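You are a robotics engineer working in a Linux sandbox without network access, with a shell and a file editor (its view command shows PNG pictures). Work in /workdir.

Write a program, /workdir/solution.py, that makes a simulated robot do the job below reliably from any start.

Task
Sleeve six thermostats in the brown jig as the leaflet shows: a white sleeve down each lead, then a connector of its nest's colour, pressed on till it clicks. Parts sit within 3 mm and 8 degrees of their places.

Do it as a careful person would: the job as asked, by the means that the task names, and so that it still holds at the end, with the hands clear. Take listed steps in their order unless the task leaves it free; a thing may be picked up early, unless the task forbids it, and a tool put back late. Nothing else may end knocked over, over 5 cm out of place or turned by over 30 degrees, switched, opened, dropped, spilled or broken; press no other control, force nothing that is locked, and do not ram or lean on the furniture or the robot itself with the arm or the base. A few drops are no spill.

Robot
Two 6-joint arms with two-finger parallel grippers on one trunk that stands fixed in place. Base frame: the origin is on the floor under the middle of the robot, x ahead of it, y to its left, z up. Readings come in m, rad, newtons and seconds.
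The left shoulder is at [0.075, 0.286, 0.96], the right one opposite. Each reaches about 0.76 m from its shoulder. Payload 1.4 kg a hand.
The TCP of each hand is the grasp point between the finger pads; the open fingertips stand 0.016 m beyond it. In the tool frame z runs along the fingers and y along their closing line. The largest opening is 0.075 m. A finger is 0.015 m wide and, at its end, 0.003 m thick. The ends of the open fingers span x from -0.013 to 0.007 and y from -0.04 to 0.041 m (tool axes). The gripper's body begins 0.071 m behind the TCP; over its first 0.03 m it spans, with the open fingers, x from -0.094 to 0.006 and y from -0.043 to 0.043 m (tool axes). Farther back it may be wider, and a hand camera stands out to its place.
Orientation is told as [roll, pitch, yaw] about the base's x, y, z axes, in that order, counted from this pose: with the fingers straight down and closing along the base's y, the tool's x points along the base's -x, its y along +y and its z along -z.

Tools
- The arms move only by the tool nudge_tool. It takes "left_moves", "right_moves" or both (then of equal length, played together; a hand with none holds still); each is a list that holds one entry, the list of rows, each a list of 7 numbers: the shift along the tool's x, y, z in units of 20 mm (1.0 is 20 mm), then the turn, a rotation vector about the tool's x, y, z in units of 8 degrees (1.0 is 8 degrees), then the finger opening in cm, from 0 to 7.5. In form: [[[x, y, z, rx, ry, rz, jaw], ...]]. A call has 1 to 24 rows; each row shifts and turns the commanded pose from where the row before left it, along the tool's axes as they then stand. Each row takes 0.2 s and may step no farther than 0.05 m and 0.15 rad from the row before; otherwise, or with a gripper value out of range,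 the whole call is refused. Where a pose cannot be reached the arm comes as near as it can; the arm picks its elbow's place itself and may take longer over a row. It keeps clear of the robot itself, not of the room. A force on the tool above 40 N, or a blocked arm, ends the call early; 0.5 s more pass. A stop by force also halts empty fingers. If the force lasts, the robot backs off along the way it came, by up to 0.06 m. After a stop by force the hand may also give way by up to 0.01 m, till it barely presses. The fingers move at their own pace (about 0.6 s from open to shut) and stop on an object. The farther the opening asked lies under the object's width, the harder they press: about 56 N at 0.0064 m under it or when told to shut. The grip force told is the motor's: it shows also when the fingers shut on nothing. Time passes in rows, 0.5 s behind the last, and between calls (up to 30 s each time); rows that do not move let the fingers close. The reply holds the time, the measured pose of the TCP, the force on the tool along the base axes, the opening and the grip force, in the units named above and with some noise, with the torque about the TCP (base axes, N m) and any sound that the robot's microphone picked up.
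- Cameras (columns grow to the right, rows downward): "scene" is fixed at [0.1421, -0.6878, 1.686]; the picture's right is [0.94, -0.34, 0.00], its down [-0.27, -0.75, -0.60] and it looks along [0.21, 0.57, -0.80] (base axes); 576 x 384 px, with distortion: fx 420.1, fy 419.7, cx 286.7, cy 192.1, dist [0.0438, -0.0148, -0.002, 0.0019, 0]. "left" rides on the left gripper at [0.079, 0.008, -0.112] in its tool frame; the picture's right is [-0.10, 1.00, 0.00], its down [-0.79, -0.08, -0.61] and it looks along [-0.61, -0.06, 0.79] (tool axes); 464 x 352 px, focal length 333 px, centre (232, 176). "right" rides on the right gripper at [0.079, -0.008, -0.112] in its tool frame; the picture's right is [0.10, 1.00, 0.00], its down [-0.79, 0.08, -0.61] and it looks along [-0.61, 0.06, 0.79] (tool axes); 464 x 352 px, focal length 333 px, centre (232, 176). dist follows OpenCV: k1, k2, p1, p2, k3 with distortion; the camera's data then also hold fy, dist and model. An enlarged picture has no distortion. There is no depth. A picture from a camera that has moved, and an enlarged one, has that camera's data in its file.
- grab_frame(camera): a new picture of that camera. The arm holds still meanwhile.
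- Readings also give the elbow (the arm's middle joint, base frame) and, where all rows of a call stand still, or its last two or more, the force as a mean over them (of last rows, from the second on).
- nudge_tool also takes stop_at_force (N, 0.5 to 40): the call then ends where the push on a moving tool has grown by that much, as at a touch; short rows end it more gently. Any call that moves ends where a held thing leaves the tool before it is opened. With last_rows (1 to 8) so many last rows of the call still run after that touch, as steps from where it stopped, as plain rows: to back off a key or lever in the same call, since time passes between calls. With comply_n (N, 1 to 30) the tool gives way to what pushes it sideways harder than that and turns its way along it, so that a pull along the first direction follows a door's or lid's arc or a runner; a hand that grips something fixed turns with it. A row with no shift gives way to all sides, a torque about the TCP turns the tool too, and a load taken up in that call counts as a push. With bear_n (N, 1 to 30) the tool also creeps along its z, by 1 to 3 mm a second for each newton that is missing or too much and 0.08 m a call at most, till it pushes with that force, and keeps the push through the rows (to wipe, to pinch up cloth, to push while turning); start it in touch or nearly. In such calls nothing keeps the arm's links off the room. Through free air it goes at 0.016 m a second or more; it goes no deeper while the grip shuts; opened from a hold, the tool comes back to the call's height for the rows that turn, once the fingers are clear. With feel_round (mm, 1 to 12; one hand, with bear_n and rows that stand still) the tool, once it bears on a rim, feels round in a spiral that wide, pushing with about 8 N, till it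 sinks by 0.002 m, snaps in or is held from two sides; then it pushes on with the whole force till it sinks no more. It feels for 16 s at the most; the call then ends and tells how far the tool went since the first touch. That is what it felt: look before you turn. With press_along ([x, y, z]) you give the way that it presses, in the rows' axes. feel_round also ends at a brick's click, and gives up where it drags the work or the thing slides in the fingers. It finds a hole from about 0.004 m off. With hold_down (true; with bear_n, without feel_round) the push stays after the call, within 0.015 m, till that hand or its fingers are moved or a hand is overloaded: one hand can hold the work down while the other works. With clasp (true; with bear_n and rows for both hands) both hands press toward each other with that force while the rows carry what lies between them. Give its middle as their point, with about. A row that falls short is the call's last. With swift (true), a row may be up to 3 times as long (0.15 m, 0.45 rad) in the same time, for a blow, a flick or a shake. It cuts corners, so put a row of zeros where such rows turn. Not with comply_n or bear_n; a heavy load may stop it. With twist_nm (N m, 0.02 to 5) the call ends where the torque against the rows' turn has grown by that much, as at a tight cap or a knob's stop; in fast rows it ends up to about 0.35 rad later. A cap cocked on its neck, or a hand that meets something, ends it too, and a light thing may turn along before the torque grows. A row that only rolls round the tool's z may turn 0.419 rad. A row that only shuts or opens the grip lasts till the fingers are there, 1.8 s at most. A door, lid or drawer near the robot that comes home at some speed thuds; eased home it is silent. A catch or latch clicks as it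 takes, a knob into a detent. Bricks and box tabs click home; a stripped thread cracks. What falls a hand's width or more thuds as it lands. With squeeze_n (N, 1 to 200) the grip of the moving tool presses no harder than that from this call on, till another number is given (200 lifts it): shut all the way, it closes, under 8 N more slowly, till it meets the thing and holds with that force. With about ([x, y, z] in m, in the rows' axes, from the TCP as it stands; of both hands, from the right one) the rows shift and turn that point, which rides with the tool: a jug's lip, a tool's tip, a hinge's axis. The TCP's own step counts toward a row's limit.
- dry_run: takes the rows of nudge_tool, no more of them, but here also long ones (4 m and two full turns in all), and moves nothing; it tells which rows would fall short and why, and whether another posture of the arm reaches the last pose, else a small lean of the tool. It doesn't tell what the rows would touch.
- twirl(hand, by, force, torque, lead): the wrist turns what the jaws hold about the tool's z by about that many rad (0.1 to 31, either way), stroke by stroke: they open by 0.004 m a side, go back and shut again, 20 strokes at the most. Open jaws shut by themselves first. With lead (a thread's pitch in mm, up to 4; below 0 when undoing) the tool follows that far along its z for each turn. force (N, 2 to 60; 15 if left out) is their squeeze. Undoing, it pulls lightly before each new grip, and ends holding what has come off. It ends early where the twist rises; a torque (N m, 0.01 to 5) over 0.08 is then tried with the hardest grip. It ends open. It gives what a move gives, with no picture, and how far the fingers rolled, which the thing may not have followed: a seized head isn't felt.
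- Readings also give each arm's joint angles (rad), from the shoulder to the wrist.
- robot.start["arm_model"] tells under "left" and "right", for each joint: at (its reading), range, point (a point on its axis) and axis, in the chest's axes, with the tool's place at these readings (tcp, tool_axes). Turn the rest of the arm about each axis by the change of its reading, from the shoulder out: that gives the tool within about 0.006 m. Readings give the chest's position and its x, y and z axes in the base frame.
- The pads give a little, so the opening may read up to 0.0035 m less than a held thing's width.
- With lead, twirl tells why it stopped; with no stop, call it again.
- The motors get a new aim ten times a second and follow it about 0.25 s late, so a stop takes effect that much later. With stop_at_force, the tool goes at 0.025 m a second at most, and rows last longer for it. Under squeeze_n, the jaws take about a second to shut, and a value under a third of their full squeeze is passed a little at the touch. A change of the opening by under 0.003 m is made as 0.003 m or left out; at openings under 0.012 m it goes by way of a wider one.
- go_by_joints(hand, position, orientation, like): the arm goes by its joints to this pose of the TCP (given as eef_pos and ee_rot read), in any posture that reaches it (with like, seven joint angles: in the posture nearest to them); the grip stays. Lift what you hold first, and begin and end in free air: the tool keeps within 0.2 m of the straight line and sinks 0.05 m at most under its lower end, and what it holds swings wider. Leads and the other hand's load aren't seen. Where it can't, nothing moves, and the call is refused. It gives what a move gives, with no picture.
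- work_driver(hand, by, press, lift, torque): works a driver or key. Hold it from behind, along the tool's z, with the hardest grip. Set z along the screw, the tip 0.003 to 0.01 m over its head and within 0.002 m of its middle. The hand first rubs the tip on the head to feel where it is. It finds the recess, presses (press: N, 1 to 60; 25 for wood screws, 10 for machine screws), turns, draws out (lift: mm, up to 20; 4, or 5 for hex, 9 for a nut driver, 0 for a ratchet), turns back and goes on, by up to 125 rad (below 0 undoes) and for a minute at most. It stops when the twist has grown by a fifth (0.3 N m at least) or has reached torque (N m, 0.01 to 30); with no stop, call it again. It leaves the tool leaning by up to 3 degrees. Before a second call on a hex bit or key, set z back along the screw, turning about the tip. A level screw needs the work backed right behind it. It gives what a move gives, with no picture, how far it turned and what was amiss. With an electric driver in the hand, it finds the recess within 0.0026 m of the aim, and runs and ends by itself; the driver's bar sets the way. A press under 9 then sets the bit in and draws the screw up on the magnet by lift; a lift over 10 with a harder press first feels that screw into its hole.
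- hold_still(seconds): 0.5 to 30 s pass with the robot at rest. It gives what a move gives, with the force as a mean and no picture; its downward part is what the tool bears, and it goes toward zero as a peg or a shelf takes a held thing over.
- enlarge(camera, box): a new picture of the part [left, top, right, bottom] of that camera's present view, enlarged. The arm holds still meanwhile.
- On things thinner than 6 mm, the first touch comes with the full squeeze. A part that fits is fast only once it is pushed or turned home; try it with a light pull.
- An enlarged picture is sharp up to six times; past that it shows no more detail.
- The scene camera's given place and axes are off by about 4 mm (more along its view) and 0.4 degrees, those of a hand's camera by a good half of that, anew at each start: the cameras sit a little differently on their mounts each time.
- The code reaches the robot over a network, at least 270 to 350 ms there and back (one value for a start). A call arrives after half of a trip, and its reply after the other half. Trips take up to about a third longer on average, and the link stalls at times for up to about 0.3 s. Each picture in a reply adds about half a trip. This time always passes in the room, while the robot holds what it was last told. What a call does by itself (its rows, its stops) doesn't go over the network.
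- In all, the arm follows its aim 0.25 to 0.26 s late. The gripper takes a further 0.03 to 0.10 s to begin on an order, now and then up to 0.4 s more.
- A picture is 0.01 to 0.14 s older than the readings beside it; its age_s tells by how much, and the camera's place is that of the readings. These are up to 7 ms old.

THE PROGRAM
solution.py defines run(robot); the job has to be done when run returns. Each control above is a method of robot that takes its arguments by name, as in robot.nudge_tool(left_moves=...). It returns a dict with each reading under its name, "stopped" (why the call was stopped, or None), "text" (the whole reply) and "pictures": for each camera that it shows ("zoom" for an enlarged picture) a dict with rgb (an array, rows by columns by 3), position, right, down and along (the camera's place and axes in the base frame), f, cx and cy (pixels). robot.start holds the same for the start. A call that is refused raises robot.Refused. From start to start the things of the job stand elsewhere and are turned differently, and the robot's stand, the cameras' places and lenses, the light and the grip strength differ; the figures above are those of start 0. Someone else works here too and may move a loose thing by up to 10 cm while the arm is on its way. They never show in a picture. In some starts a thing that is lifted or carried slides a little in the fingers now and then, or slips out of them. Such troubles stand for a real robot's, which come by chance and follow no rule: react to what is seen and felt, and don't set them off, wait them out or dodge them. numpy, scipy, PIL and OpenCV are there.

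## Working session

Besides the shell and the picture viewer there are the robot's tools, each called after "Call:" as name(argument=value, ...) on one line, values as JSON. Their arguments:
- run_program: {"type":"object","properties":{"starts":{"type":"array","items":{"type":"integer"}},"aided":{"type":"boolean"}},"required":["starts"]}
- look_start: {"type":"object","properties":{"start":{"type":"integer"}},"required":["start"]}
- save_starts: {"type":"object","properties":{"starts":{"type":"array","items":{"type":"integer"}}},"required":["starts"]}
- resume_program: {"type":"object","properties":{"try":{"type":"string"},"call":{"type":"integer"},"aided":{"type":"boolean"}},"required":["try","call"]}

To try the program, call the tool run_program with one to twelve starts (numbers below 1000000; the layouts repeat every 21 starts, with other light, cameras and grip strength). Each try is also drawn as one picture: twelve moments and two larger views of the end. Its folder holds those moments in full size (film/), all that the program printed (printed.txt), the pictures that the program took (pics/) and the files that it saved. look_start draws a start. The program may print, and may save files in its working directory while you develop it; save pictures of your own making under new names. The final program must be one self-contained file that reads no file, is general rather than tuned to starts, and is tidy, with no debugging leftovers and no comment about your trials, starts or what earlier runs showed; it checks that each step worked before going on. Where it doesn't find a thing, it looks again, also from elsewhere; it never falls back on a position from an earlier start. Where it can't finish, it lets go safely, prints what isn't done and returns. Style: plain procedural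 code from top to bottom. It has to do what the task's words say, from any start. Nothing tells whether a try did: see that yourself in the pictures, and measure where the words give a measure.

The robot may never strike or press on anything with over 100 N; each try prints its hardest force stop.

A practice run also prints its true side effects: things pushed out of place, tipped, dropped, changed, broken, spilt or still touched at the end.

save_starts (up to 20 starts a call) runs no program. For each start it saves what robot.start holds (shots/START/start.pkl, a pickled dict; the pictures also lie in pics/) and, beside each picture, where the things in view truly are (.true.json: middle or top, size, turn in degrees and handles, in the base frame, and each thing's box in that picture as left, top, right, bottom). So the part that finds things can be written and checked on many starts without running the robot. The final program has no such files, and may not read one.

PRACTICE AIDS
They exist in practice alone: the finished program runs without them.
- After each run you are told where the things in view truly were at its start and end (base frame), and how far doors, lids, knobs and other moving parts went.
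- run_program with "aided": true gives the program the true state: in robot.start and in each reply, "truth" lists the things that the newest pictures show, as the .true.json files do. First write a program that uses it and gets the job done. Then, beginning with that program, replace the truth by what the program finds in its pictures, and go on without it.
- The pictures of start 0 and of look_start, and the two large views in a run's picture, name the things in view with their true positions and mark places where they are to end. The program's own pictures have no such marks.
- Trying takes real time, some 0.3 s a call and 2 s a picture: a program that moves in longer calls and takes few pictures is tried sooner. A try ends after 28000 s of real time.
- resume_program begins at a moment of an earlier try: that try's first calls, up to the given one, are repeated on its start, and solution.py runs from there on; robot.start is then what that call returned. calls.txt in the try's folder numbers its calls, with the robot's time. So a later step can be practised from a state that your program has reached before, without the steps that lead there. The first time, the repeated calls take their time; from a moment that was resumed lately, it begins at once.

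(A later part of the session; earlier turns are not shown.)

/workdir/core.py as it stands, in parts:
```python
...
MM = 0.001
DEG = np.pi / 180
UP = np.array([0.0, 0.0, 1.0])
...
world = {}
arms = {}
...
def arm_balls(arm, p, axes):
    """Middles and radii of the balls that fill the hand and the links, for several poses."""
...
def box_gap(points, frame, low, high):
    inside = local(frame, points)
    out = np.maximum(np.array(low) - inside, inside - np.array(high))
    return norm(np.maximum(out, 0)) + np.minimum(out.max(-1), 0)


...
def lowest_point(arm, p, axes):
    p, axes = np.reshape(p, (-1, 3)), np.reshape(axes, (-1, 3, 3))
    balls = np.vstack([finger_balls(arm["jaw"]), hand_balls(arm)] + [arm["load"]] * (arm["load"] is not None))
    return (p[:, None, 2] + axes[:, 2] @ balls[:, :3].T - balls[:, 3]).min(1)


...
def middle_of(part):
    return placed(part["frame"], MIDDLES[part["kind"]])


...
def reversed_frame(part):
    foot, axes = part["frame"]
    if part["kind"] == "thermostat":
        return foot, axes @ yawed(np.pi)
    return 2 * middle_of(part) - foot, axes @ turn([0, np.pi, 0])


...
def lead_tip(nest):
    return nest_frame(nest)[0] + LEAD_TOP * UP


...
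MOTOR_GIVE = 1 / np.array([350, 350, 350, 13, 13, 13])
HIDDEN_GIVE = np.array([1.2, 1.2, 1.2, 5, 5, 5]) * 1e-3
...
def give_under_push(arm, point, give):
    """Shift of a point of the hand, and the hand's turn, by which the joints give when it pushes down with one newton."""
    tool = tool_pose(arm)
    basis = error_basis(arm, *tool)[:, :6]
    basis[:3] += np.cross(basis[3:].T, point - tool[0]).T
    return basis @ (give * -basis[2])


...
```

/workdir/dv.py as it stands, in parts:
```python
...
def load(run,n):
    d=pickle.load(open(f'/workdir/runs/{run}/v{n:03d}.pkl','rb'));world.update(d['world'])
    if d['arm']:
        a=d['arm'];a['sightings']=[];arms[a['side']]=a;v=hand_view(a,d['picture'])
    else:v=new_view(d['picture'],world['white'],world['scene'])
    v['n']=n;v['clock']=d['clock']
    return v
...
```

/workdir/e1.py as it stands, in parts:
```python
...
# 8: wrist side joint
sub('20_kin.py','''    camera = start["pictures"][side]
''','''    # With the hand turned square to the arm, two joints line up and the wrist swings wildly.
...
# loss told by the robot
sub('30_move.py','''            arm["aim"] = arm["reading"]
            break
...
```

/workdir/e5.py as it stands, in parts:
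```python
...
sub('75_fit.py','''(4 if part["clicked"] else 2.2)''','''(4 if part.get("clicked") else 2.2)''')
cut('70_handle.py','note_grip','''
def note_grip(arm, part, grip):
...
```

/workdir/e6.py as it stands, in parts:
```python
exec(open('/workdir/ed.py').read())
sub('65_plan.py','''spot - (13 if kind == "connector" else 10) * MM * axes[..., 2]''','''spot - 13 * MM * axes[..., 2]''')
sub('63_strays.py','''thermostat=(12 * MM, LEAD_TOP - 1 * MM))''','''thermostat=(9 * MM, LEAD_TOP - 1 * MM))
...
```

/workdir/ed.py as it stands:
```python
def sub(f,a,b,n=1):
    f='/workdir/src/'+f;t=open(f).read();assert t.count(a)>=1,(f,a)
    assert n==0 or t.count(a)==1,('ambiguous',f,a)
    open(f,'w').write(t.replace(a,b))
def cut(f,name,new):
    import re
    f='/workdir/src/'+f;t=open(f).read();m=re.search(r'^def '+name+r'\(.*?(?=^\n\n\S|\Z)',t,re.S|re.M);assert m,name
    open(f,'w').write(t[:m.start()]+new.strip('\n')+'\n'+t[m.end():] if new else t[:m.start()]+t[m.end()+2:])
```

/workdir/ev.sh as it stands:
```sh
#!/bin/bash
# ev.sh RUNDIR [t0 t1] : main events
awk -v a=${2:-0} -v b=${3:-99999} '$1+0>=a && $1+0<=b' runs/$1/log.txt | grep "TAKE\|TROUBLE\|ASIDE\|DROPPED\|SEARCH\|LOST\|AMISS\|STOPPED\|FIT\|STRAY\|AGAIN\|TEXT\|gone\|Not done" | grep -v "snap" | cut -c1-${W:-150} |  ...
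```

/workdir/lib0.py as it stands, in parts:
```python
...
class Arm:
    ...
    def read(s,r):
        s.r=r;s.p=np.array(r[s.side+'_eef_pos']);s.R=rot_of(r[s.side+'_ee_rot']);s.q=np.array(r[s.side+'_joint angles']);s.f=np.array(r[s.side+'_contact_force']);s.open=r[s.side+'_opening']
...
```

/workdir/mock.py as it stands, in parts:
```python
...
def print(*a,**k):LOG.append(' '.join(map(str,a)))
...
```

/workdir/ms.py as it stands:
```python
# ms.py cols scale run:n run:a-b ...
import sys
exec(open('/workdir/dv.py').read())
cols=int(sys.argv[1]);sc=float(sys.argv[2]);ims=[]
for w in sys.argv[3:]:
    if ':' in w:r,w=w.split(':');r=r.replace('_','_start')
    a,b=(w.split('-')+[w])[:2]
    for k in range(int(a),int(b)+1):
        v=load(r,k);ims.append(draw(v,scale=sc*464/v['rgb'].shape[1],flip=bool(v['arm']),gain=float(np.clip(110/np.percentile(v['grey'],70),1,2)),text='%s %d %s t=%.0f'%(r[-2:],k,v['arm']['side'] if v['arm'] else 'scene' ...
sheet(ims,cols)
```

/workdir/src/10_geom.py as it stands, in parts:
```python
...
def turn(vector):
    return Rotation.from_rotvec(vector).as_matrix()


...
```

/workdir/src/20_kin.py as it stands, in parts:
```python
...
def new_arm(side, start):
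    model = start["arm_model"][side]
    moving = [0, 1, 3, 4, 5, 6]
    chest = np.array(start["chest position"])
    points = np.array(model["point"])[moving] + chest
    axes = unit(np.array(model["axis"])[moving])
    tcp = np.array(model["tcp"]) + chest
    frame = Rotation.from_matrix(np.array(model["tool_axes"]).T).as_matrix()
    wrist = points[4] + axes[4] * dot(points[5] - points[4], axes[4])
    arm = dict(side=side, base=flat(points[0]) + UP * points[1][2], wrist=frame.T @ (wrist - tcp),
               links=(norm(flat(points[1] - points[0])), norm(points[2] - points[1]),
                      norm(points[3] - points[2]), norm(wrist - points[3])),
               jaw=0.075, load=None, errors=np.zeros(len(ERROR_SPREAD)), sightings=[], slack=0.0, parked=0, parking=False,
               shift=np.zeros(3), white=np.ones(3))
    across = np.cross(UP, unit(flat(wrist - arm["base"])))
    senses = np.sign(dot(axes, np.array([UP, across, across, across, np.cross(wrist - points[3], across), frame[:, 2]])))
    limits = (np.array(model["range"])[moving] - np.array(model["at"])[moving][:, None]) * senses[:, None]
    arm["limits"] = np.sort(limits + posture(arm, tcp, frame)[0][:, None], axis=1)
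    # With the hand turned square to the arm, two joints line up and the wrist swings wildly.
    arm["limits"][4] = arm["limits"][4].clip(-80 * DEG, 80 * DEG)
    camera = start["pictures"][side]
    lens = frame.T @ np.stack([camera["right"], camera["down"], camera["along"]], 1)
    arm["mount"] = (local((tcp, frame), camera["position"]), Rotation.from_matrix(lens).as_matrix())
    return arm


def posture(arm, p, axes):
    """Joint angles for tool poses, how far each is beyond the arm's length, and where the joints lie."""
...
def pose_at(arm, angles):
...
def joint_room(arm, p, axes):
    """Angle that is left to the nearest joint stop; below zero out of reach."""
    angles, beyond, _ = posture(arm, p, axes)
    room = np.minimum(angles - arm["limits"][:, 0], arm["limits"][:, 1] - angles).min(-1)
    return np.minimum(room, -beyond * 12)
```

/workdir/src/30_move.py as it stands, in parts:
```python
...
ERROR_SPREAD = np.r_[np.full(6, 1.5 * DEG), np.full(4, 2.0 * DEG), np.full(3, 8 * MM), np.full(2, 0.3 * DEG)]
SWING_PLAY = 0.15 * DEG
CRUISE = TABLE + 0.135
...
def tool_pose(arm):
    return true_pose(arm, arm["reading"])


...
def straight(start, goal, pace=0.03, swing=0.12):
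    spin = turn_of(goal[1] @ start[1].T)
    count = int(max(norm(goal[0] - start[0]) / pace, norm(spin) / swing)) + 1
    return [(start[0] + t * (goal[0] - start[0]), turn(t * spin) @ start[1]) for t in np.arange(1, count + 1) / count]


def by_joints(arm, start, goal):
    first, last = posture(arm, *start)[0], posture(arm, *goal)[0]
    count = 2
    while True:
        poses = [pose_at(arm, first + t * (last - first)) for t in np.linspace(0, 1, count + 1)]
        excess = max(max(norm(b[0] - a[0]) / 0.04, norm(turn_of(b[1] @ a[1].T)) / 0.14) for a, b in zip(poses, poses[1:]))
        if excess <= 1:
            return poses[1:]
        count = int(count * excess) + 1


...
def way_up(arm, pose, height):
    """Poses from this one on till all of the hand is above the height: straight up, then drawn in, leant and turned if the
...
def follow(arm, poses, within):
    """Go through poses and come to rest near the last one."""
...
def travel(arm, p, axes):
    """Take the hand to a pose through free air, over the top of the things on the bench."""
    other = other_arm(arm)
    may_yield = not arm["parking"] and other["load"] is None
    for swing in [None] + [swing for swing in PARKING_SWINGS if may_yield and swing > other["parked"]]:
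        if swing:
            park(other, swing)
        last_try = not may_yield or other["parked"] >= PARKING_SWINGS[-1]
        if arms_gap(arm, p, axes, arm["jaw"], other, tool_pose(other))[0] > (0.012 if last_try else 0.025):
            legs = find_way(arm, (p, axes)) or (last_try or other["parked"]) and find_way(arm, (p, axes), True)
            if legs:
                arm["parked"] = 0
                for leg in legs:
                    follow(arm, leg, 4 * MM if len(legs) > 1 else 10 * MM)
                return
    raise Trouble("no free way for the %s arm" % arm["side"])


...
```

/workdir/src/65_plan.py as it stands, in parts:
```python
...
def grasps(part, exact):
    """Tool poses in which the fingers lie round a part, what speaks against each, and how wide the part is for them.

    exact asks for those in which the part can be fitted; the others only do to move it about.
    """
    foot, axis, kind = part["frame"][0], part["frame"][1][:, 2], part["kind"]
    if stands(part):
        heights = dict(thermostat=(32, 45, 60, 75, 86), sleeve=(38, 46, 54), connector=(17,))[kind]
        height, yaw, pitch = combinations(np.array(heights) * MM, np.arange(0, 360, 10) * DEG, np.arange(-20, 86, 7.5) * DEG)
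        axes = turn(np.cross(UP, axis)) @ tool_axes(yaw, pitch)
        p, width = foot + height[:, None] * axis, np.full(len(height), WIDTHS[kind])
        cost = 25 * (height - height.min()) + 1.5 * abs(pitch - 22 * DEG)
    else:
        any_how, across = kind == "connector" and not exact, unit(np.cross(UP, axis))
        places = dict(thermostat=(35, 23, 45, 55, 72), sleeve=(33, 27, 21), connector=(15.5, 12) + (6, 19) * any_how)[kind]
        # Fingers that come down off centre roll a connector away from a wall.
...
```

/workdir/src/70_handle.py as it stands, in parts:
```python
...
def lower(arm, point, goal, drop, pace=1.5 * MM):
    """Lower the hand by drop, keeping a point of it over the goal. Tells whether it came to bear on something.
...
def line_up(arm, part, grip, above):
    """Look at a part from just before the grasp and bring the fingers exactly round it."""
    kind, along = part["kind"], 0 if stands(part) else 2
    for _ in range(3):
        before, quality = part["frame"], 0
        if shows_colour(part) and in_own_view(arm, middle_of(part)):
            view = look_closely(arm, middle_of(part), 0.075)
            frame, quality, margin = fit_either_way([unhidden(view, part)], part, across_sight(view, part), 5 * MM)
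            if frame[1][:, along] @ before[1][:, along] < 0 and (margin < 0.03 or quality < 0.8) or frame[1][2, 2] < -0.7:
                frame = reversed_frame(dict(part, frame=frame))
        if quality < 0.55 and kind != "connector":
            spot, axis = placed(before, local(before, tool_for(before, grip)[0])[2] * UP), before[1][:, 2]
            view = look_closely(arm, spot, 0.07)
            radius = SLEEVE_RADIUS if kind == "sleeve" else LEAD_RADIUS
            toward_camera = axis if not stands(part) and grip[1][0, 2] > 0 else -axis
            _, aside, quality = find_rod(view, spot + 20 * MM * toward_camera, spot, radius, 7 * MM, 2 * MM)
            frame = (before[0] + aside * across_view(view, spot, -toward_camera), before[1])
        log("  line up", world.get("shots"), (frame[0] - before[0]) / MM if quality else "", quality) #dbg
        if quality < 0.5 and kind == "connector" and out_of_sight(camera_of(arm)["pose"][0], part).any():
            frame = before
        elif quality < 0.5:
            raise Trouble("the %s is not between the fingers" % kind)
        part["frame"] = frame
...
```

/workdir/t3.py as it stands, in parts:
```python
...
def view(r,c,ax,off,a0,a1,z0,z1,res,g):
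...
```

```bash
cd /workdir; cat > e9.py <<'E'
exec(open('/workdir/ed.py').read())
sub('20_kin.py','''    """Angle that is left to the nearest joint stop; below zero out of reach."""
    angles, beyond, _ = posture(arm, p, axes)
''','''    """Angle that is left to the nearest joint stop in true poses; below zero out of reach."""
    angles, beyond, _ = posture(arm, p - arm["errors"][10:13], axes)
    angles = angles - arm["errors"][:6]
''')
sub('65_plan.py','thermostat=(32, 45, 60, 75, 86)','thermostat=(35, 47, 60, 75, 86)')
sub('70_handle.py','''                frame = reversed_frame(dict(part, frame=frame))
''','''                frame = reversed_frame(dict(part, frame=frame))
            if kind == "thermostat" and frame[0][2] < before[0][2]:
                # The fingers must not come down on the case, so it is taken to be nearer rather than lower.
                sight = middle_of(part) - view["pose"][0]
                frame = (frame[0] + sight * (before[0][2] - frame[0][2]) / sight[2], frame[1])
''')
sub('30_move.py','''                arm["parked"] = 0
                for leg in legs:
                    follow(arm, leg, 4 * MM if len(legs) > 1 else 10 * MM)
                return
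''','''                arm.update(parked=0, hemmed_in=0)
                for leg in legs:
                    follow(arm, leg, 4 * MM if len(legs) > 1 else 10 * MM)
                return
    arm["hemmed_in"] += 1
    if arm["hemmed_in"] > 1 and lowest_point(arm, *tool_pose(arm))[0] < CRUISE - 0.01:
        # A hand that time after time finds no way out goes up as it came down, however close that is.
        follow(arm, (way_up(arm, tool_pose(arm), CRUISE) or straight(tool_pose(arm), (tool_pose(arm)[0] + 0.03 * UP, tool_pose(arm)[1])))[1:], 10 * MM)
''')
sub('20_kin.py','''parked=0, parking=False,
               shift''','''parked=0, parking=False,
               hemmed_in=0, shift''')
E
python3 e9.py; python3 build.py core > /dev/null; cat > t27.py <<'E'
exec(open('/workdir/dv.py').read())
for run in ('038_start1014','038_start1015'):
  w,a=pickle.load(open(f'runs/{run}/end.pkl','rb'));arms.update(a)
  for n in range(40,130,6):
    v=load(run,n);A=v['arm']
    if A:
        p,axes=tool_pose(A)
        print(n,A['side'],posture(A,p-A['errors'][10:13],axes)[0]/DEG-A['errors'][:6]/DEG-posture(A,*A['reading'])[0]/DEG,posture(A,*A['reading'])[0]/DEG)
E
python3 t27.py; grep -n "joint_room" src/*.py | cut -c1-150
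```

```text
46 right [-0.26  0.64 -0.13 -0.38  0.39 -0.12] [-17.69   6.45 106.44  76.95  -0.29  13.06]
52 right [ 0.16  0.81  0.13 -0.48  0.32 -0.04] [ -9.57  35.19  99.59  65.23  -4.92 -14.62]
58 left [ 0.12  0.03 -0.02  0.37  0.15  0.06] [-58.37  40.94  55.22  47.85  -1.29  -0.12]
64 right [-0.15  0.43 -0.01 -0.34  0.08  0.04] [ -6.79  26.8   76.52  80.03   5.01 -65.98]
70 left [-0.21 -0.29  0.21  0.19  0.31  0.01] [-40.35  34.98  46.82  72.47 -27.01  42.08]
76 right [ 0.1   0.12  0.34 -0.27  0.22 -0.01] [-9.07 16.77 90.89 72.5  -3.08 21.44]
82 right [-0.11  0.6  -0.07  0.82  0.09  0.09] [-5.73 68.73 38.65 37.87  3.52 -3.91]
88 right [-0.07  0.5   0.46  0.1   0.12  0.05] [ -0.92  74.3   19.47  77.02   8.55 -29.25]
94 right [-0.13  0.2   0.64 -0.4   0.22  0.01] [  1.51  41.56  49.92  94.22  -4.7  -87.4 ]
100 left [ 0.04 -0.    0.14  0.28  0.16 -0.  ] [-72.49   0.44  84.07  60.37   7.58 -11.73]
106 right [-0.23  0.29  0.26 -0.38  0.48 -0.07] [-13.18  17.    90.71  78.83  -7.14  92.66]
112 right [-0.18  0.6   0.09  0.24  0.18  0.07] [ -0.89  60.01  22.51  77.81   6.7  -13.83]
118 right [-0.02  0.49  0.17 -0.24 -0.19  0.01] [ 32.88  62.18  38.56  80.61  24.18 -76.26]
124 right [-0.07  0.24  0.11 -0.27  0.42 -0.06] [-24.49   7.36 102.47  69.78  -1.25   5.59]
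40 right [-0.09  0.23  0.41  0.   -0.15  0.07] [ 56.27  11.52  93.46  75.49  -5.52 101.98]
46 right [ 0.08  0.24  0.46 -0.04  0.3  -0.09] [-83.54  16.92  93.24  72.21  -0.76  -8.53]
52 right [ 0.15 -0.18  0.35 -0.04 -0.09  0.01] [ 23.17  39.77  85.61  58.09 -14.53 -72.55]
58 right [-0.13 -0.04  0.42  0.01 -0.02  0.02] [  4.96 -22.5  119.37  83.8   -3.35 -70.04]
64 right [-0.14  0.67  0.47  0.02 -0.02  0.01] [12.78 34.29 69.41 74.84  4.18 88.  ]
70 left [ 0.11  1.47  0.6   0.1  -0.12 -0.03] [-54.33  28.17  56.54  74.7    4.67 -10.9 ]
76 right [ 0.19  0.29  0.13  0.02 -0.14  0.04] [  7.35  42.18  56.08  81.09  -4.02 -82.09]
82 left [ 0.08  1.57  0.37  0.09  0.11 -0.01] [-58.14  33.63  47.34  77.72   0.37  -1.69]
88 right [-0.08  0.46 -0.03  0.02 -0.31  0.06] [ 36.54  44.3   50.61  83.11  -3.77 -98.16]
94 left [0.15 0.83 0.05 0.05 0.44 0.09] [-50.16  46.67  44.34  64.47 -21.68  30.88]
100 right [-0.09  0.05  0.09  0.   -0.57  0.01] [ 24.75  14.47 120.57  45.77  26.02 -94.07]
106 right [-0.18 -0.05  0.17  0.12  0.12 -0.03] [-11.59  -3.74 113.33  63.21  -2.14  18.23]
112 right [ 0.16  0.52  0.22  0.2   0.12 -0.07] [ 38.99  61.29  38.3   61.3  -27.69  56.  ]
118 left [ 0.14  0.96  0.5  -0.13 -0.35  0.03] [-56.51  43.11  42.7   79.04  17.45 -41.54]
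124 right [-0.11  0.16  0.25  0.53 -0.39 -0.05] [ 20.3   45.77  47.65  61.02  10.54 -22.48]
src/20_kin.py:66:def joint_room(arm, p, axes):
src/30_move.py:132:    out, least = unit(flat(p - arm["base"])), min(0.06, joint_room(arm, p, axes) - 0.001)
src/30_move.py:139:        good = np.flatnonzero(joint_room(arm, points, turned) > least)
src/30_move.py:142:            poses = [pose] + upright[:np.cumprod(joint_room(arm, *stacked(upright)) > least).sum()]
src/30_move.py:152:    room = joint_room(arm, p, axes)
src/65_plan.py:18:    room = joint_room(arm, p, axes)
src/75_fit.py:189:    free = np.cumprod((near > 2 * MM) & (far > 3 * MM) & (joint_room(arm, *path) > 0.03)).sum()
```

```bash
cd /workdir; cat > e9.py <<'E'
exec(open('/workdir/ed.py').read())
sub('30_move.py','''    arm["hemmed_in"] += 1
    if arm["hemmed_in"] > 1 and lowest_point(arm, *tool_pose(arm))[0] < CRUISE - 0.01:
        # A hand that time after time finds no way out goes up as it came down, however close that is.
        follow(arm, (way_up(arm, tool_pose(arm), CRUISE) or straight(tool_pose(arm), (tool_pose(arm)[0] + 0.03 * UP, tool_pose(arm)[1])))[1:], 10 * MM)
''','''    arm["hemmed_in"] += 1
    here = tool_pose(arm)
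    if arm["hemmed_in"] > 1 and lowest_point(arm, *here)[0] < CRUISE - 0.01:
        # A hand that time after time finds no way out goes up as it came down, however close that is.
        follow(arm, (way_up(arm, here, CRUISE) or [here, (here[0] + 0.03 * UP, here[1])])[1:], 10 * MM)
''')
sub('30_move.py','''    first, last = posture(arm, *start)[0], posture(arm, *goal)[0]
    count = 2
    while True:
        poses = [pose_at(arm, first + t * (last - first)) for t in np.linspace(0, 1, count + 1)]
''','''    shift = arm["errors"][FOOT_SHIFT]
    first, last = (posture(arm, p - shift, axes)[0] for p, axes in (start, goal))
    count = 2
    while True:
        poses = [pose_at(arm, first + t * (last - first)) for t in np.linspace(0, 1, count + 1)]
        poses = [(p + shift, axes) for p, axes in poses]
''')
sub('30_move.py','''SWING_PLAY = ''','''JOINT_OFFSETS, FOOT_SHIFT = slice(0, 6), slice(10, 13)
SWING_PLAY = ''')
sub('20_kin.py','arm["errors"][10:13]','arm["errors"][FOOT_SHIFT]')
sub('20_kin.py','arm["errors"][:6]','arm["errors"][JOINT_OFFSETS]')
E
python3 e9.py; N=100 W=140 ./ev.sh 038_start1019 0 9999
```

```text
  78.2 SEARCH connector
 158.1 TROUBLE: no free way for the right arm
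 158.1 TROUBLE: no free way for the right arm
 158.1 TROUBLE: no free way for the right arm
 181.0 TROUBLE: no free way for the right arm
 181.0 TROUBLE: no free way for the right arm
 213.6 TAKE connector yellow right cost 3.2 pitch -22.5 grip [-14.78  -3.14  10.97] 20.0
 223.7 TROUBLE: the connector is not between the fingers
 233.0 gone connector yellow [ 212.29 -384.29  744.5 ]
 233.0 TROUBLE: a connector is no longer where it was
 245.6 TROUBLE: a connector does not show where it should
 251.1 TROUBLE: a connector does not show where it should
 251.1 SEARCH connector
 281.1 gone thermostat yellow [ 307.81 -185.6   747.  ]
 281.1 TROUBLE: a connector does not show where it should
 281.1 SEARCH thermostat
 298.6 TROUBLE: a connector does not show where it should
 298.6 SEARCH connector
 320.4 TROUBLE: a connector does not show where it should
 330.1 gone thermostat yellow [ 307.72 -185.61  747.  ]
 330.1 TROUBLE: a connector does not show where it should
 330.1 SEARCH thermostat
 334.8 SEARCH connector
 358.7 TROUBLE: a connector does not show where it should
 370.5 TAKE thermostat yellow right cost 0.08 pitch 25.0 grip [ 0.  0. 32.] 22.4
 387.9 FIT thermostat 0 0.0 25.27
 448.3 TAKE thermostat yellow right cost 0.08 pitch 25.0 grip [ 0.  0. 32.] 22.4
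 470.5 FIT thermostat 2 0.0 25.38
 528.4 TAKE thermostat yellow right cost 0.08 pitch 25.0 grip [ 0.  0. 32.] 22.4
 548.9 FIT thermostat 3 0.0 25.09
 615.4 TAKE thermostat yellow right cost 0.44 pitch 17.5 grip [ 0.  0. 45.] 22.4
 634.8 FIT thermostat 1 0.0 17.68
 696.3 TAKE thermostat yellow right cost 0.68 pitch 25.0 grip [ 0.  0. 32.] 22.4
 713.8 FIT thermostat 4 0.57 25.48
 781.9 TAKE thermostat yellow right cost 2.86 pitch 10.0 grip [ 0.  0. 32.] 22.4
 801.2 FIT thermostat 5 2.52 10.07
 865.2 TAKE sleeve None right cost 0.56 pitch 25.0 grip [ 0.  0. 38.] 25.0
 887.1 FIT sleeve 1 0.53 25.24
 955.2 TAKE sleeve None right cost 0.56 pitch 25.0 grip [ 0.  0. 38.] 25.0
 974.6 FIT sleeve 0 0.62 25.71
1053.0 TAKE sleeve None right cost 0.56 pitch 25.0 grip [ 0.  0. 38.] 25.0
1071.3 FIT sleeve 2 0.55 25.43
1129.0 TAKE sleeve None right cost 0.56 pitch 25.0 grip [ 0.  0. 38.] 25.0
1146.8 FIT sleeve 3 0.52 25.55
1210.0 TAKE sleeve None right cost 1.08 pitch 25.0 grip [ 0.  0. 38.] 25.0
1229.9 FIT sleeve 5 0.5 25.16
1294.1 TAKE sleeve None right cost 1.08 pitch 25.0 grip [ 0.  0. 38.] 25.0
1311.5 FIT sleeve 4 0.54 25.4
1370.8 TAKE connector blue right cost 0.13 pitch -22.5 grip [-13.08   0.    20.47] 20.0
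1409.4 FIT connector 1 0.0 67.16
1481.2 TAKE connector yellow right cost 0.3 pitch -30.0 grip [-12.86   0.    22.  ] 20.0
1509.7 FIT connector 2 0.0 59.91
1579.0 TROUBLE: a connector does not show where it should
1579.0 SEARCH connector
1614.2 TAKE connector blue right cost 1.75 pitch -15.0 grip [13.01  0.   18.86] 20.0
1638.6 FIT connector 3 1.3 74.85
1698.5    TEXT nudge_tool ["right hand out of reach, approached as far as the arm can: row 3 (row 3: the arm would meet the robot's body; sh
1762.6 AMISS connector 3 [np.False_, np.False_, np.False_]
1762.6 PRESS AGAIN 3 right
1794.4 gone connector blue [ 381.62 -482.98  744.5 ]
1804.3 gone connector blue [ 457.39 -508.66  750.  ]
1804.3 AMISS connector 3 [np.False_, np.False_, np.False_]
1804.3 PRESS AGAIN 3 right
1808.0 gone connector blue [ 314.1  -518.21  744.5 ]
1845.3 gone connector blue [ 348.44 -492.25  744.5 ]
1845.3 gone connector blue [ 416.57 -470.53  744.5 ]
1845.3 AMISS connector 3 [np.False_, np.False_, np.False_]
1845.3 PRESS AGAIN 3 right
1876.4 gone connector blue [ 301.21 -528.    744.5 ]
1881.5 AMISS connector 3 [None, None, None]
1887.8 gone connector blue [ 453.94 -271.25  764.  ]
1887.8 TROUBLE: a connector is no longer where it was
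1892.2 TAKE connector blue right cost 1.42 pitch -15.0 grip [13.01 -0.   18.86] 20.0
1914.9 FIT connector 3 1.33 75.25
1944.7 TROUBLE in fit: the end of the connector does not show
1947.5 FIT connector 3 2.32 75.25
2001.3 TROUBLE in fit: the connector did not go onto the lead
2004.3 FIT connector 3 3.32 75.25
2030.8 TROUBLE in fit: the connector did not go onto the lead
2033.8 FIT connector 3 4.32 75.25
2063.6 TROUBLE in fit: the connector did not go onto the lead
2066.6 TROUBLE: the connector could not be fitted
2066.6 ASIDE connector [ 313.26 -117.96  747.5 ]
2104.6    TEXT nudge_tool ["right hand out of reach, approached as far as the arm can: row 11 (row 11: the arm would meet the robot's body; 
2109.3    TEXT nudge_tool ["right hand out of reach, approached as far as the arm can: row 1 (row 1: the arm would meet the robot's body; sh
2110.4    TEXT nudge_tool ["right hand out of reach, approached as far as the arm can: row 1 (row 1: the arm would meet the robot's body; sh
2111.4    TEXT nudge_tool ["right hand out of reach, approached as far as the arm can: row 1 (row 1: the arm would meet the robot's body; sh
2112.5 TROUBLE: the right arm did not get to its goal
2125.3 TAKE connector red right cost 0.35 pitch -0.0 grip [-12.   -0.   15.5] 20.0
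2149.6 ASIDE connector [ 345.52 -503.91  747.5 ]
2186.8 TAKE connector red right cost 0.38 pitch -15.0 grip [-13.01   0.    12.14] 20.0
2204.9 TROUBLE: the fingers came down on top of the connector
2210.3 TAKE connector red right cost 0.2 pitch -22.5 grip [13.08 -0.   20.47] 20.0
2236.2 FIT connector 0 0.0 67.29
2339.0 TAKE connector blue left cost 0.13 pitch -7.5 grip [-12.65   0.    17.2 ] 20.0
2371.6 FIT connector 3 0.0 82.3
2458.2 AMISS connector 3 [np.False_, np.False_, np.False_]
2458.2 PRESS AGAIN 3 right
2461.9 gone connector yellow [ 504.22 -453.29  744.5 ]
2461.9 gone connector blue [ 570.95 -387.58  744.5 ]
```

```bash
cd /workdir; awk '$1+0>=1610 && $1+0<=1810' runs/038_start1019/log.txt | grep -v "lower\|sleeved\|  end \|either" | cut -c1-200 | head -70; awk '$1+0>=60 && $1+0<=345' runs/038_start1019/log.txt | grep "examined\|gone\|SEARCH\|TROUBLE\|new \|line up" | cut -c1-150 | head -60
```

```text
1614.2 examined connector blue [ 383.15 -522.31  744.5 ] -88.92 -0.0 0.95
1614.2 TAKE connector blue right cost 1.75 pitch -15.0 grip [13.01  0.   18.86] 20.0
1623.8   line up 302 [-0.74 -1.01  0.22] 0.97
1632.4   touch [-0.14  0.97  4.58]
1636.2 shut connector 8.2
1638.6   held 303 [-0.81 -1.19  0.32] 0.97
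1638.6 FIT connector 3 1.3 74.85
1660.3     lead 305 0.87 0.83
1660.3     lead 304 0.73 0.77
1660.3   over 304 part 0.3 -0.95 0.0 0.78
1660.3   over 305 part -0.7 -0.76 -0.26 0.88
1660.3   foot [ 0.73 -0.54 13.52] [-0.53  0.03]
1665.6     lead 306 -2.65 0.69
1665.6   over 306 part 3.66 -3.71 0.0 0.76
1665.6   over 307 part 0.99 -0.15 1.0 0.84
1665.6   foot [-0.87  3.78  2.25] [-0.08 -0.04]
1671.8     lead 308 -0.46 0.67
1671.8   over 308 part -2.63 1.56 0.0 0.78
1671.8   over 309 part 0.26 2.54 0.09 0.85
1671.8   foot [ 1.37 -3.29  5.33] [0.24 0.25]
1676.8     lead 310 -1.37 0.62
1676.8   over 310 part 0.96 -0.11 0.0 0.77
1676.8   over 311 part -0.46 0.2 0.46 0.84
1676.8   foot [-0.98  0.77  4.64] [-0.06  0.16]
1690.6     lead 312 -2.82 0.67
1690.6   over 312 part 1.44 -0.73 0.0 0.74
1690.6   over 313 part 0.8 0.1 -0.7 0.88
1690.6   foot [ 1.71  0.74 -2.04] [-0.65  0.31]
1690.6 on lead? [ 1.71  0.74 -2.04]
1693.7   press 314 7.0 [-0.15  0.26 -2.88] [0.12 0.06 0.  ] 0.9 [1.  2.7 4.7] 11.94
1696.1   press 315 11.0 [ 0.22 -0.87 -5.06] [0.45 0.24 0.  ] 0.9 [-0.1  0.1  9.2] 19.63
1698.5   press 316 15.0 [ 2.5  -1.48 -6.89] [0.45 0.24 0.  ] 0.9 [ 1.   0.8 14.2] 29.16
1698.5    TEXT nudge_tool ["right hand out of reach, approached as far as the arm can: row 3 (row 3: the arm would meet the robot's body; short by 0.004 m and 0.017 rad)"]
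1700.6   press 317 19.0 [ 2.94 -1.7  -7.19] [0.17 0.09 0.  ] 0.89 [ 1.   1.8 14. ] 40.0
1702.8   press 318 20.0 [ 2.99 -1.69 -7.31] [0.08 0.04 0.  ] 0.89 [ 1.3  1.2 13. ] 43.76
1705.0   press 319 21.0 [ 3.07 -1.75 -7.34] [0.03 0.02 0.  ] 0.89 [ 0.4  0.9 13.7] 47.5
1707.3   press 320 22.0 [ 3.01 -1.83 -7.36] [-0.15 -0.08  0.  ] 0.89 [ 0.7  0.6 13.1] 51.31
1709.5   press 321 23.0 [ 3.05 -1.85 -7.38] [-0.22 -0.12  0.  ] 0.89 [ 1.3  0.6 13.4] 55.15
1711.8   press 322 24.0 [ 3.12 -1.91 -7.42] [-0.27 -0.15  0.  ] 0.89 [ 0.9  0.6 13. ] 58.99
1714.0   press 323 25.0 [ 3.13 -1.87 -7.4 ] [-0.31 -0.17  0.  ] 0.89 [ 0.6  1.  13.9] 62.95
1716.2   press 324 26.0 [ 3.23 -1.96 -7.45] [-0.25 -0.13  0.  ] 0.88 [ 1.7  0.2 14.2] 66.99
1718.4   press 325 27.0 [ 3.31 -2.03 -7.49] [-0.29 -0.16  0.  ] 0.89 [ 0.8  1.  13.6] 71.21
1720.7   press 326 28.0 [ 3.38 -2.09 -7.5 ] [-0.34 -0.18  0.  ] 0.89 [ 0.9  1.4 13.2] 75.51
1722.9   press 327 29.0 [ 3.45 -2.17 -7.55] [-0.4  -0.22  0.  ] 0.89 [ 1.   1.  13.4] 79.87
1725.1   press 328 30.0 [ 3.52 -2.24 -7.67] [-0.46 -0.25  0.  ] 0.89 [ 1.8  0.3 13.4] 84.34
1727.4   press 329 31.0 [ 3.59 -2.31 -7.71] [-0.52 -0.28  0.  ] 0.88 [ 1.3  1.  12.2] 88.85
1742.5   verify connector 331 [-3.78  6.1   7.9 ] 0.0 0.94 False
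1757.6   verify connector 333 [0.29 1.37 2.91] 0.0 0.92 False
1762.6   verify connector 335 [-5.27 -3.23  6.51] 0.0 0.93 False
1762.6 AMISS connector 3 [np.False_, np.False_, np.False_]
1762.6 PRESS AGAIN 3 right
1772.4   line up 337 [-1.51  4.4  -2.09] 0.9
1777.1   line up 338 [0.05 1.22 0.59] 0.9
1783.0 shut connector 7.1
1794.4 gone connector blue [ 381.62 -482.98  744.5 ]
1794.4   verify connector 340 [-0.08  1.85  4.18] 0.0 0.93 False
1799.4   verify connector 342 [-3.62 -3.96  6.39] 0.0 0.97 False
1804.3 gone connector blue [ 457.39 -508.66  750.  ]
1804.3   verify connector 344 [-8.58 -0.38 10.08] 0.0 0.9 False
1804.3 AMISS connector 3 [np.False_, np.False_, np.False_]
1804.3 PRESS AGAIN 3 right
1808.0 gone connector blue [ 314.1  -518.21  744.5 ]
  78.2 SEARCH connector
 158.1 TROUBLE: no free way for the right arm
 158.1 TROUBLE: no free way for the right arm
 158.1 TROUBLE: no free way for the right arm
 181.0 TROUBLE: no free way for the right arm
 181.0 TROUBLE: no free way for the right arm
 203.5 examined connector blue [ 361.51 -238.31  744.5 ] 128.97 0.0 0.93
 209.1 examined connector yellow [ 211.99 -384.47  744.5 ] 25.13 0.0 0.91
 213.6 examined connector yellow [ 212.29 -384.29  744.5 ] 24.82 0.0 0.91
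 223.7   line up 52  0.0
 223.7 TROUBLE: the connector is not between the fingers
 233.0 gone connector yellow [ 212.29 -384.29  744.5 ]
 233.0 TROUBLE: a connector is no longer where it was
 239.1 examined connector yellow [ 224.75 -364.72  744.5 ] 57.48 0.0 0.98
 245.6 TROUBLE: a connector does not show where it should
 251.1 TROUBLE: a connector does not show where it should
 251.1 SEARCH connector
 281.1 gone thermostat yellow [ 307.81 -185.6   747.  ]
 281.1 TROUBLE: a connector does not show where it should
 281.1 SEARCH thermostat
 298.6 TROUBLE: a connector does not show where it should
 298.6 SEARCH connector
 320.4 TROUBLE: a connector does not show where it should
 330.1 gone thermostat yellow [ 307.72 -185.61  747.  ]
 330.1 TROUBLE: a connector does not show where it should
 330.1 SEARCH thermostat
 334.8 SEARCH connector
```

```bash
cd /workdir; grep -h "robot's body\|would meet" runs/03[4-8]_*/log.txt | grep -o "would meet[^;]*" | sort | uniq -c; grep -c "would meet" runs/03[4-8]_*/log.txt | grep -v ":0"; grep -n "boxes" src/*.py | cut -c1-220; cat > t27.py <<'E'
exec(open('/workdir/dv.py').read())
run='038_start1019'
w,a=pickle.load(open(f'runs/{run}/end.pkl','rb'));arms.update(a)
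v=load(run,312);A=v['arm'];print(A['side'],world['boxes'][0])
p,axes=tool_pose(A);print(p*1000,axes,posture(A,*A['reading'])[0]/DEG,A['reading'][0]*1000)
def gaps(pose):
    m,r=arm_balls(A,pose[0][None],pose[1][None]);g=box_gap(m[0],*world['boxes'][0])-r
    i=g.argmin();return i,len(r),round(g[i]*1000,1),m[0][i]*1000,r[i]
print(gaps((p,axes)),gaps(A['reading']))
g=give_under_push(A,lead_tip(3),MOTOR_GIVE+HIDDEN_GIVE);print(g[:3]*1000,g[3:]/DEG)
for F in (8,12,16,25,33):
    s=turn(g[3:]*F);lever=A['reading'][0]-lead_tip(3)
    q=(A['reading'][0]+g[:3]*F+s@lever-lever-5*MM*UP,s@A['reading'][1]);print(F,gaps(q),posture(A,*q)[0]/DEG,posture(A,*q)[2]['wrist']*1000,posture(A,*q)[2]['knuckle']*1000)
E
python3 t27.py; python3 ms.py 3 1 038_1019:312-313 038_1019:329-335
```

```text
     19 would meet the robot's body
runs/035_start7/log.txt:4
runs/036_start1004/log.txt:6
runs/038_start1019/log.txt:9
src/25_room.py:58:    for box in world["boxes"]:
src/65_plan.py:402:                      np.min([box_gap(spots + height * UP, *box) for box in world["boxes"] for height in (0.01, 0.06)], 0))
src/80_start.py:12:    world.update(robot=robot, boxes=list(ROBOT_BODY), screens=ROBOT_BODY[:1], supports=[], parts=[], forgotten=[], doubted=set())
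src/80_start.py:80:    world["boxes"] = ROBOT_BODY + [leaflet, wall] + neighbour + world["supports"]
right ((array([0., 0., 0.]), array([[1., 0., 0.],
       [0., 1., 0.],
       [0., 0., 1.]])), (-0.15, -0.43, 0.78), (0.165, 0.43, 0.895))
[ 317.82 -379.8   858.69] [[-0.24 -0.49  0.84]
 [-0.08  0.87  0.49]
 [-0.97  0.05 -0.25]] [-50.7    2.61 146.87  -1.28  73.54 -52.71] [ 314.5 -374.8  860.8]
(np.int64(26), 35, np.float64(19.9), array([ 199.5 , -452.04,  806.7 ]), np.float64(0.021)) (np.int64(26), 35, np.float64(13.7), array([ 196.03, -445.55,  807.12]), np.float64(0.021))
[-0.96 -0.53 -2.14] [-0.08  0.64 -0.33]
8 (np.int64(26), 35, np.float64(1.3), array([ 182.35, -443.94,  797.88]), np.float64(0.021)) [-50.48   4.94 147.69  -2.35  68.29 -52.01] [ 184.36 -450.74  934.65] [ 161.02 -422.44  998.9 ]
12 (np.int64(26), 35, np.float64(-4.0), array([ 176.05, -442.98,  795.92]), np.float64(0.021)) [-50.24   5.43 147.95  -2.39  65.61 -51.27] [ 184.05 -449.09  932.5 ] [ 161.09 -421.51  997.2 ]
16 (np.int64(26), 35, np.float64(-8.0), array([ 170.12, -441.92,  794.04]), np.float64(0.021)) [-49.92   6.06 148.18  -2.68  62.9  -50.37] [ 184.1  -447.5   930.16] [ 161.42 -420.54  995.22]
25 (np.int64(26), 35, np.float64(-11.7), array([ 158.15, -439.26,  790.04]), np.float64(0.021)) [-48.95   8.01 148.55  -3.9   56.73 -47.94] [ 185.52 -444.15  924.14] [ 163.21 -418.52  989.86]
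33 (np.int64(26), 35, np.float64(-14.4), array([ 149.15, -436.62,  786.6 ]), np.float64(0.021)) [-47.82  10.4  148.61  -5.4   51.19 -45.5 ] [ 188.2  -441.5   917.77] [ 166.12 -417.13  984.04]
```

View /workdir/pics/a.png

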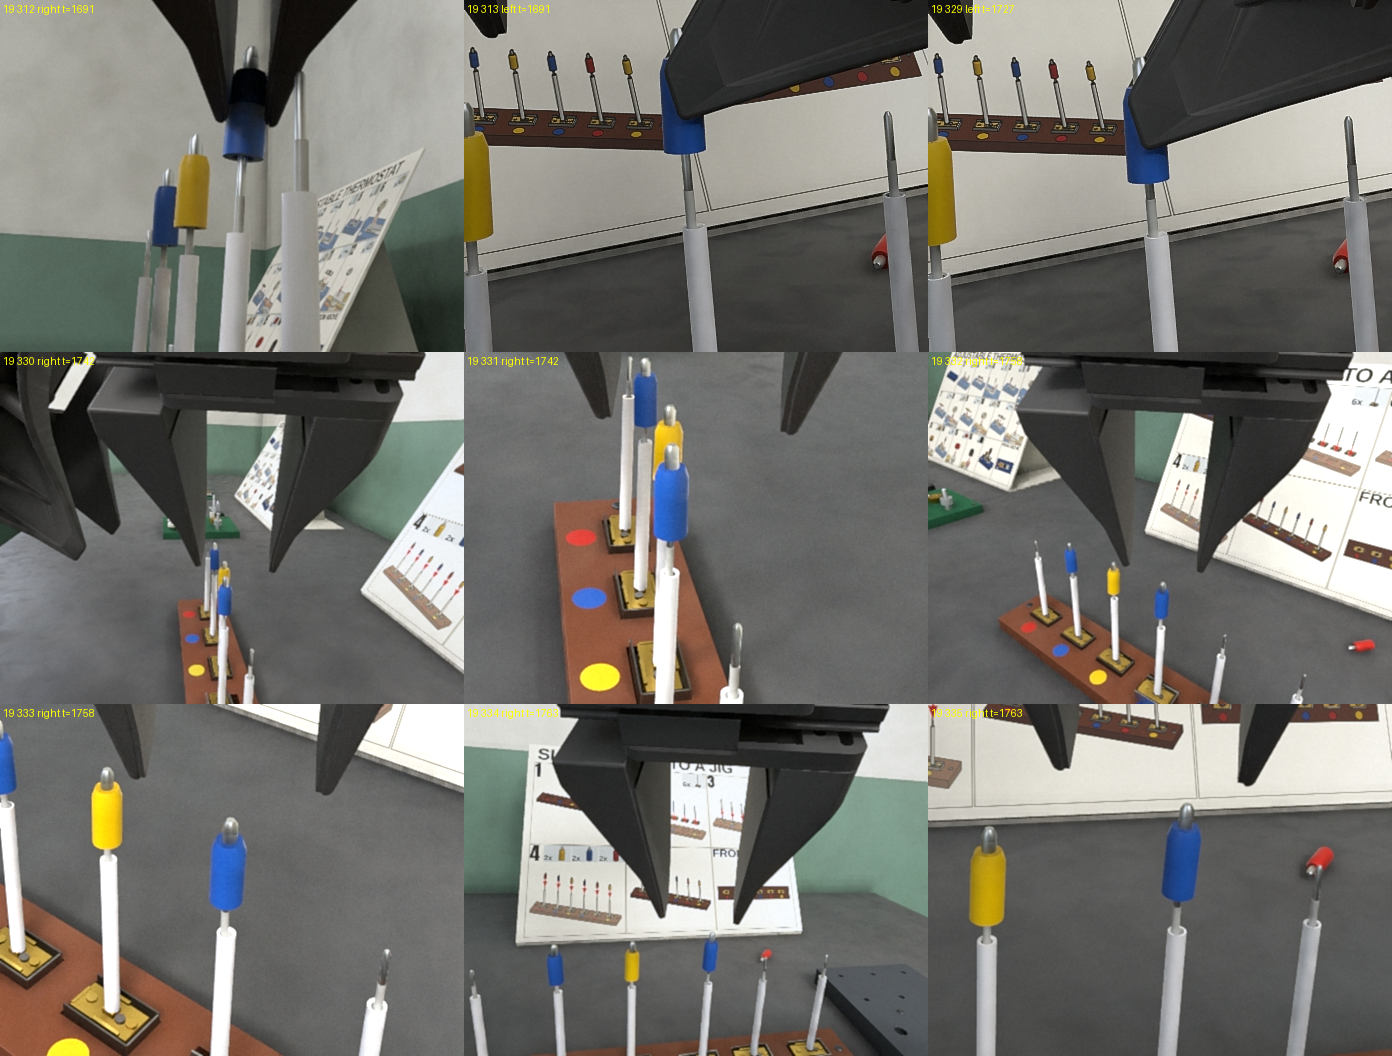

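```bash
cd /workdir; sed -n 1,95p src/80_start.py; for d in runs/038_*; do echo -n "${d: -4}: "; awk '/  press /{p=$4; l=$0} /snap/{f=1} /  press /&&f{match($0,/\] [0-9.]+ \[[^]]*\]/); s=substr($0,RSTART,RLENGTH); n=split(s,a," "); printf "%s/%s ",$4,a[n]; f=0}' $d/log.txt | tr -d ']'; echo; done
```

```text
# ---------------------------------------------------------------- getting ready

# The robot's own body: the plate that the arms stand on, the pole between them, and the head.
ROBOT_BODY = [((np.zeros(3), np.eye(3)), low, high) for low, high in (
    ((-0.15, -0.43, 0.78), (0.165, 0.43, 0.895)), ((-0.12, -0.05, 0.85), (0.025, 0.05, 1.5)), ((-0.2, -0.12, 1.45), (0.06, 0.12, 1.6)))]


def wake_up(robot):
    """Get to know the arms and the cameras."""
    world.update(robot=robot, boxes=list(ROBOT_BODY), screens=ROBOT_BODY[:1], supports=[], parts=[], forgotten=[], doubted=set())
    for side in SIDES:
        arms[side] = new_arm(side, robot.start)
        arms[side]["white"] = white_balance(robot.start["pictures"][side]["rgb"])
    take_readings(robot.start)
    scene = new_view(robot.start["pictures"]["scene"], np.ones(3))
    world["scene"], world["white"] = scene["pose"], white_balance(scene["rgb"])


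def calibrate_hand(arm):
    """Raise the hand toward the wall to find how its camera sits, and fold the arm away."""
    for swing, pitch in ((0, 0.7), (-0.4, 0.5), (0.4, 0.5), (0, 0.3)):
        travel(arm, *pose_at(arm, [swing, -0.1, 1.3, pitch, 0, 0]))
        if calibrate_camera(arm):
            break
    park(arm)


def seek(find):
    """Look with the scene camera till find gives something, with the arms swung elsewhere for each new try."""
    for swing in (0.9, 1.5, 0.2, 0.9):
        for arm in arms.values():
            park(arm, swing)
        result = find()
        if result is not None:
            return result
    return None


def sight_jig():
    x = find_jig(look(None))
    if x is None:
        return None
    view = look_closely(None, level_frame(x, JIG_TOP)[0], 0.55)
    x, share = fit_level(view, JIG_EDGES, x, JIG_TOP, (8, 4, 2, 2))
    world["jig"] = level_frame(x, JIG_TOP)
    log("jig", x * 1000, share, dot_colours(view).max(1)) #dbg
    return [COLOURS[i] for i in dot_colours(view).argmax(1)] if share > 0.4 and dot_colours(view).max(1).min() > 0.2 else None


def sight_holder():
    x = find_holder(look(None, placed(world["jig"], (0, -0.2, 0)), 2))
    if x is None:
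        return None
    x, share = fit_level(look_closely(None, level_frame(x, HOLDER_TOP)[0], 0.35), HOLDER_EDGES, x, HOLDER_TOP, (8, 4, 2, 2))
    log("holder", local(world["jig"], level_frame(x, HOLDER_TOP)[0]) * 1000, share) #dbg
    return level_frame(x, HOLDER_TOP)


def find_bench():
    """Find the jig, the holder with its sleeves and the leaflet, and mark what the arms must keep away from."""
    colours = seek(sight_jig)
    if colours is None:
        raise Trouble("the jig was not found")
    jig, world["colours"] = world["jig"], colours
    holder = world["holder"] = seek(sight_holder)
    if holder is None:
        raise Trouble("the sleeves were not found")
    x = seek(lambda: find_leaflet(look(None)))
    if x is None:
        raise Trouble("the leaflet was not found, so the way past it is unknown")
    log("leaflet", local(jig, level_frame(x, TABLE)[0]) * 1000, wrap(x[2] - heading(jig[1][:, 0])) / DEG) #dbg
    width, height = LEAFLET_SIZE[0] / 2 + 5 * MM, LEAFLET_SIZE[1] + 5 * MM
    leaflet = ((level_frame(x, TABLE)[0], yawed(x[2]) @ turn([0, LEAFLET_LEAN, 0])), (-4 * MM, -width, 0), (0.2, width, height))
    world["supports"] = [(jig, (-0.032, -0.156, -0.02), (0.024, 0.156, 0)), (holder, (-0.084, -0.062, -0.02), (0.084, 0.062, 0))]
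    wall = (jig, (0.41, -2, -0.1), (1, 2, 2))
    neighbour = [(jig, (-0.15, NEIGHBOUR, -0.1), (1, 2, 0.04)), (jig, (0.08, 0.52, -0.1), (1, 2, 0.27))]
    world["screens"] = ROBOT_BODY[:1] + [leaflet]
    world["boxes"] = ROBOT_BODY + [leaflet, wall] + neighbour + world["supports"]
    world["parts"] = [sleeve_in(hole) for hole in HOLDER_SLEEVES]


def true_up(arm):
    """Look at the jig from several sides, to learn how the hand truly stands."""
    sights = []
    for y in (0, 0.06, -0.06, 0, 0.1, -0.1):
        if len(arm["sightings"]) < 3:
            target = placed(world["jig"], (0, y, 0))
            view = go_and_look(arm, target, (), sights, 0.025 if arm["sightings"] else 0.06)
            log("true up", arm["side"], view["n"], view.get("located"), view.get("fit", [0])[:2]) #dbg
            sights.append(unit(target - view["pose"][0]))
    if not arm["sightings"]:
        raise Trouble("the %s hand's camera does not see the jig" % arm["side"])
    park(arm)
1011: 15.0/13.9 19.0/17.9 19.0/17.3 19.0/19.3 15.0/14.2 19.0/16.5 
1012: 11.0/10.5 15.0/13.8 15.0/12.8 19.0/18.6 19.0/18.1 15.0/15.4 
1013: 20.0/18.8 15.0/14.4 19.0/18.2 19.0/14.8 15.0/15.7 15.0/14.1 
1014: 19.0/12.9 26.0/25.1 15.0/11.5 15.0/13.6 20.0/15.8 
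1015: 12.0/ 23.0/19.6 15.0/12.3 15.0/13.5 15.0/12.8 17.0/16.6 
1016: 15.0/12.4 15.0/15.7 15.0/12.6 15.0/ 19.0/18.8 23.0/15.2 
1017: 23.0/16.9 24.0/22.5 15.0/11.1 
1018: 15.0/14.2 15.0/14.5 15.0/12.9 23.0/23.4 19.0/16.9 19.0/18.7 
1019: 19.0/18.5 16.0/ 15.0/12.5 27.0/16.8 30.0/16.8 
1020: 16.0/15.5 19.0/15.1 23.0/20.4 16.0/14.7 19.0/16.7 19.0/18.3 
1021: 19.0/17.5 23.0/19.9 19.0/19.1 19.0/ 19.0/ 15.0/14.1 
1024: 15.0/15.6 19.0/19.3 11.0/ 20.0/18.9 15.0/14.9 
```

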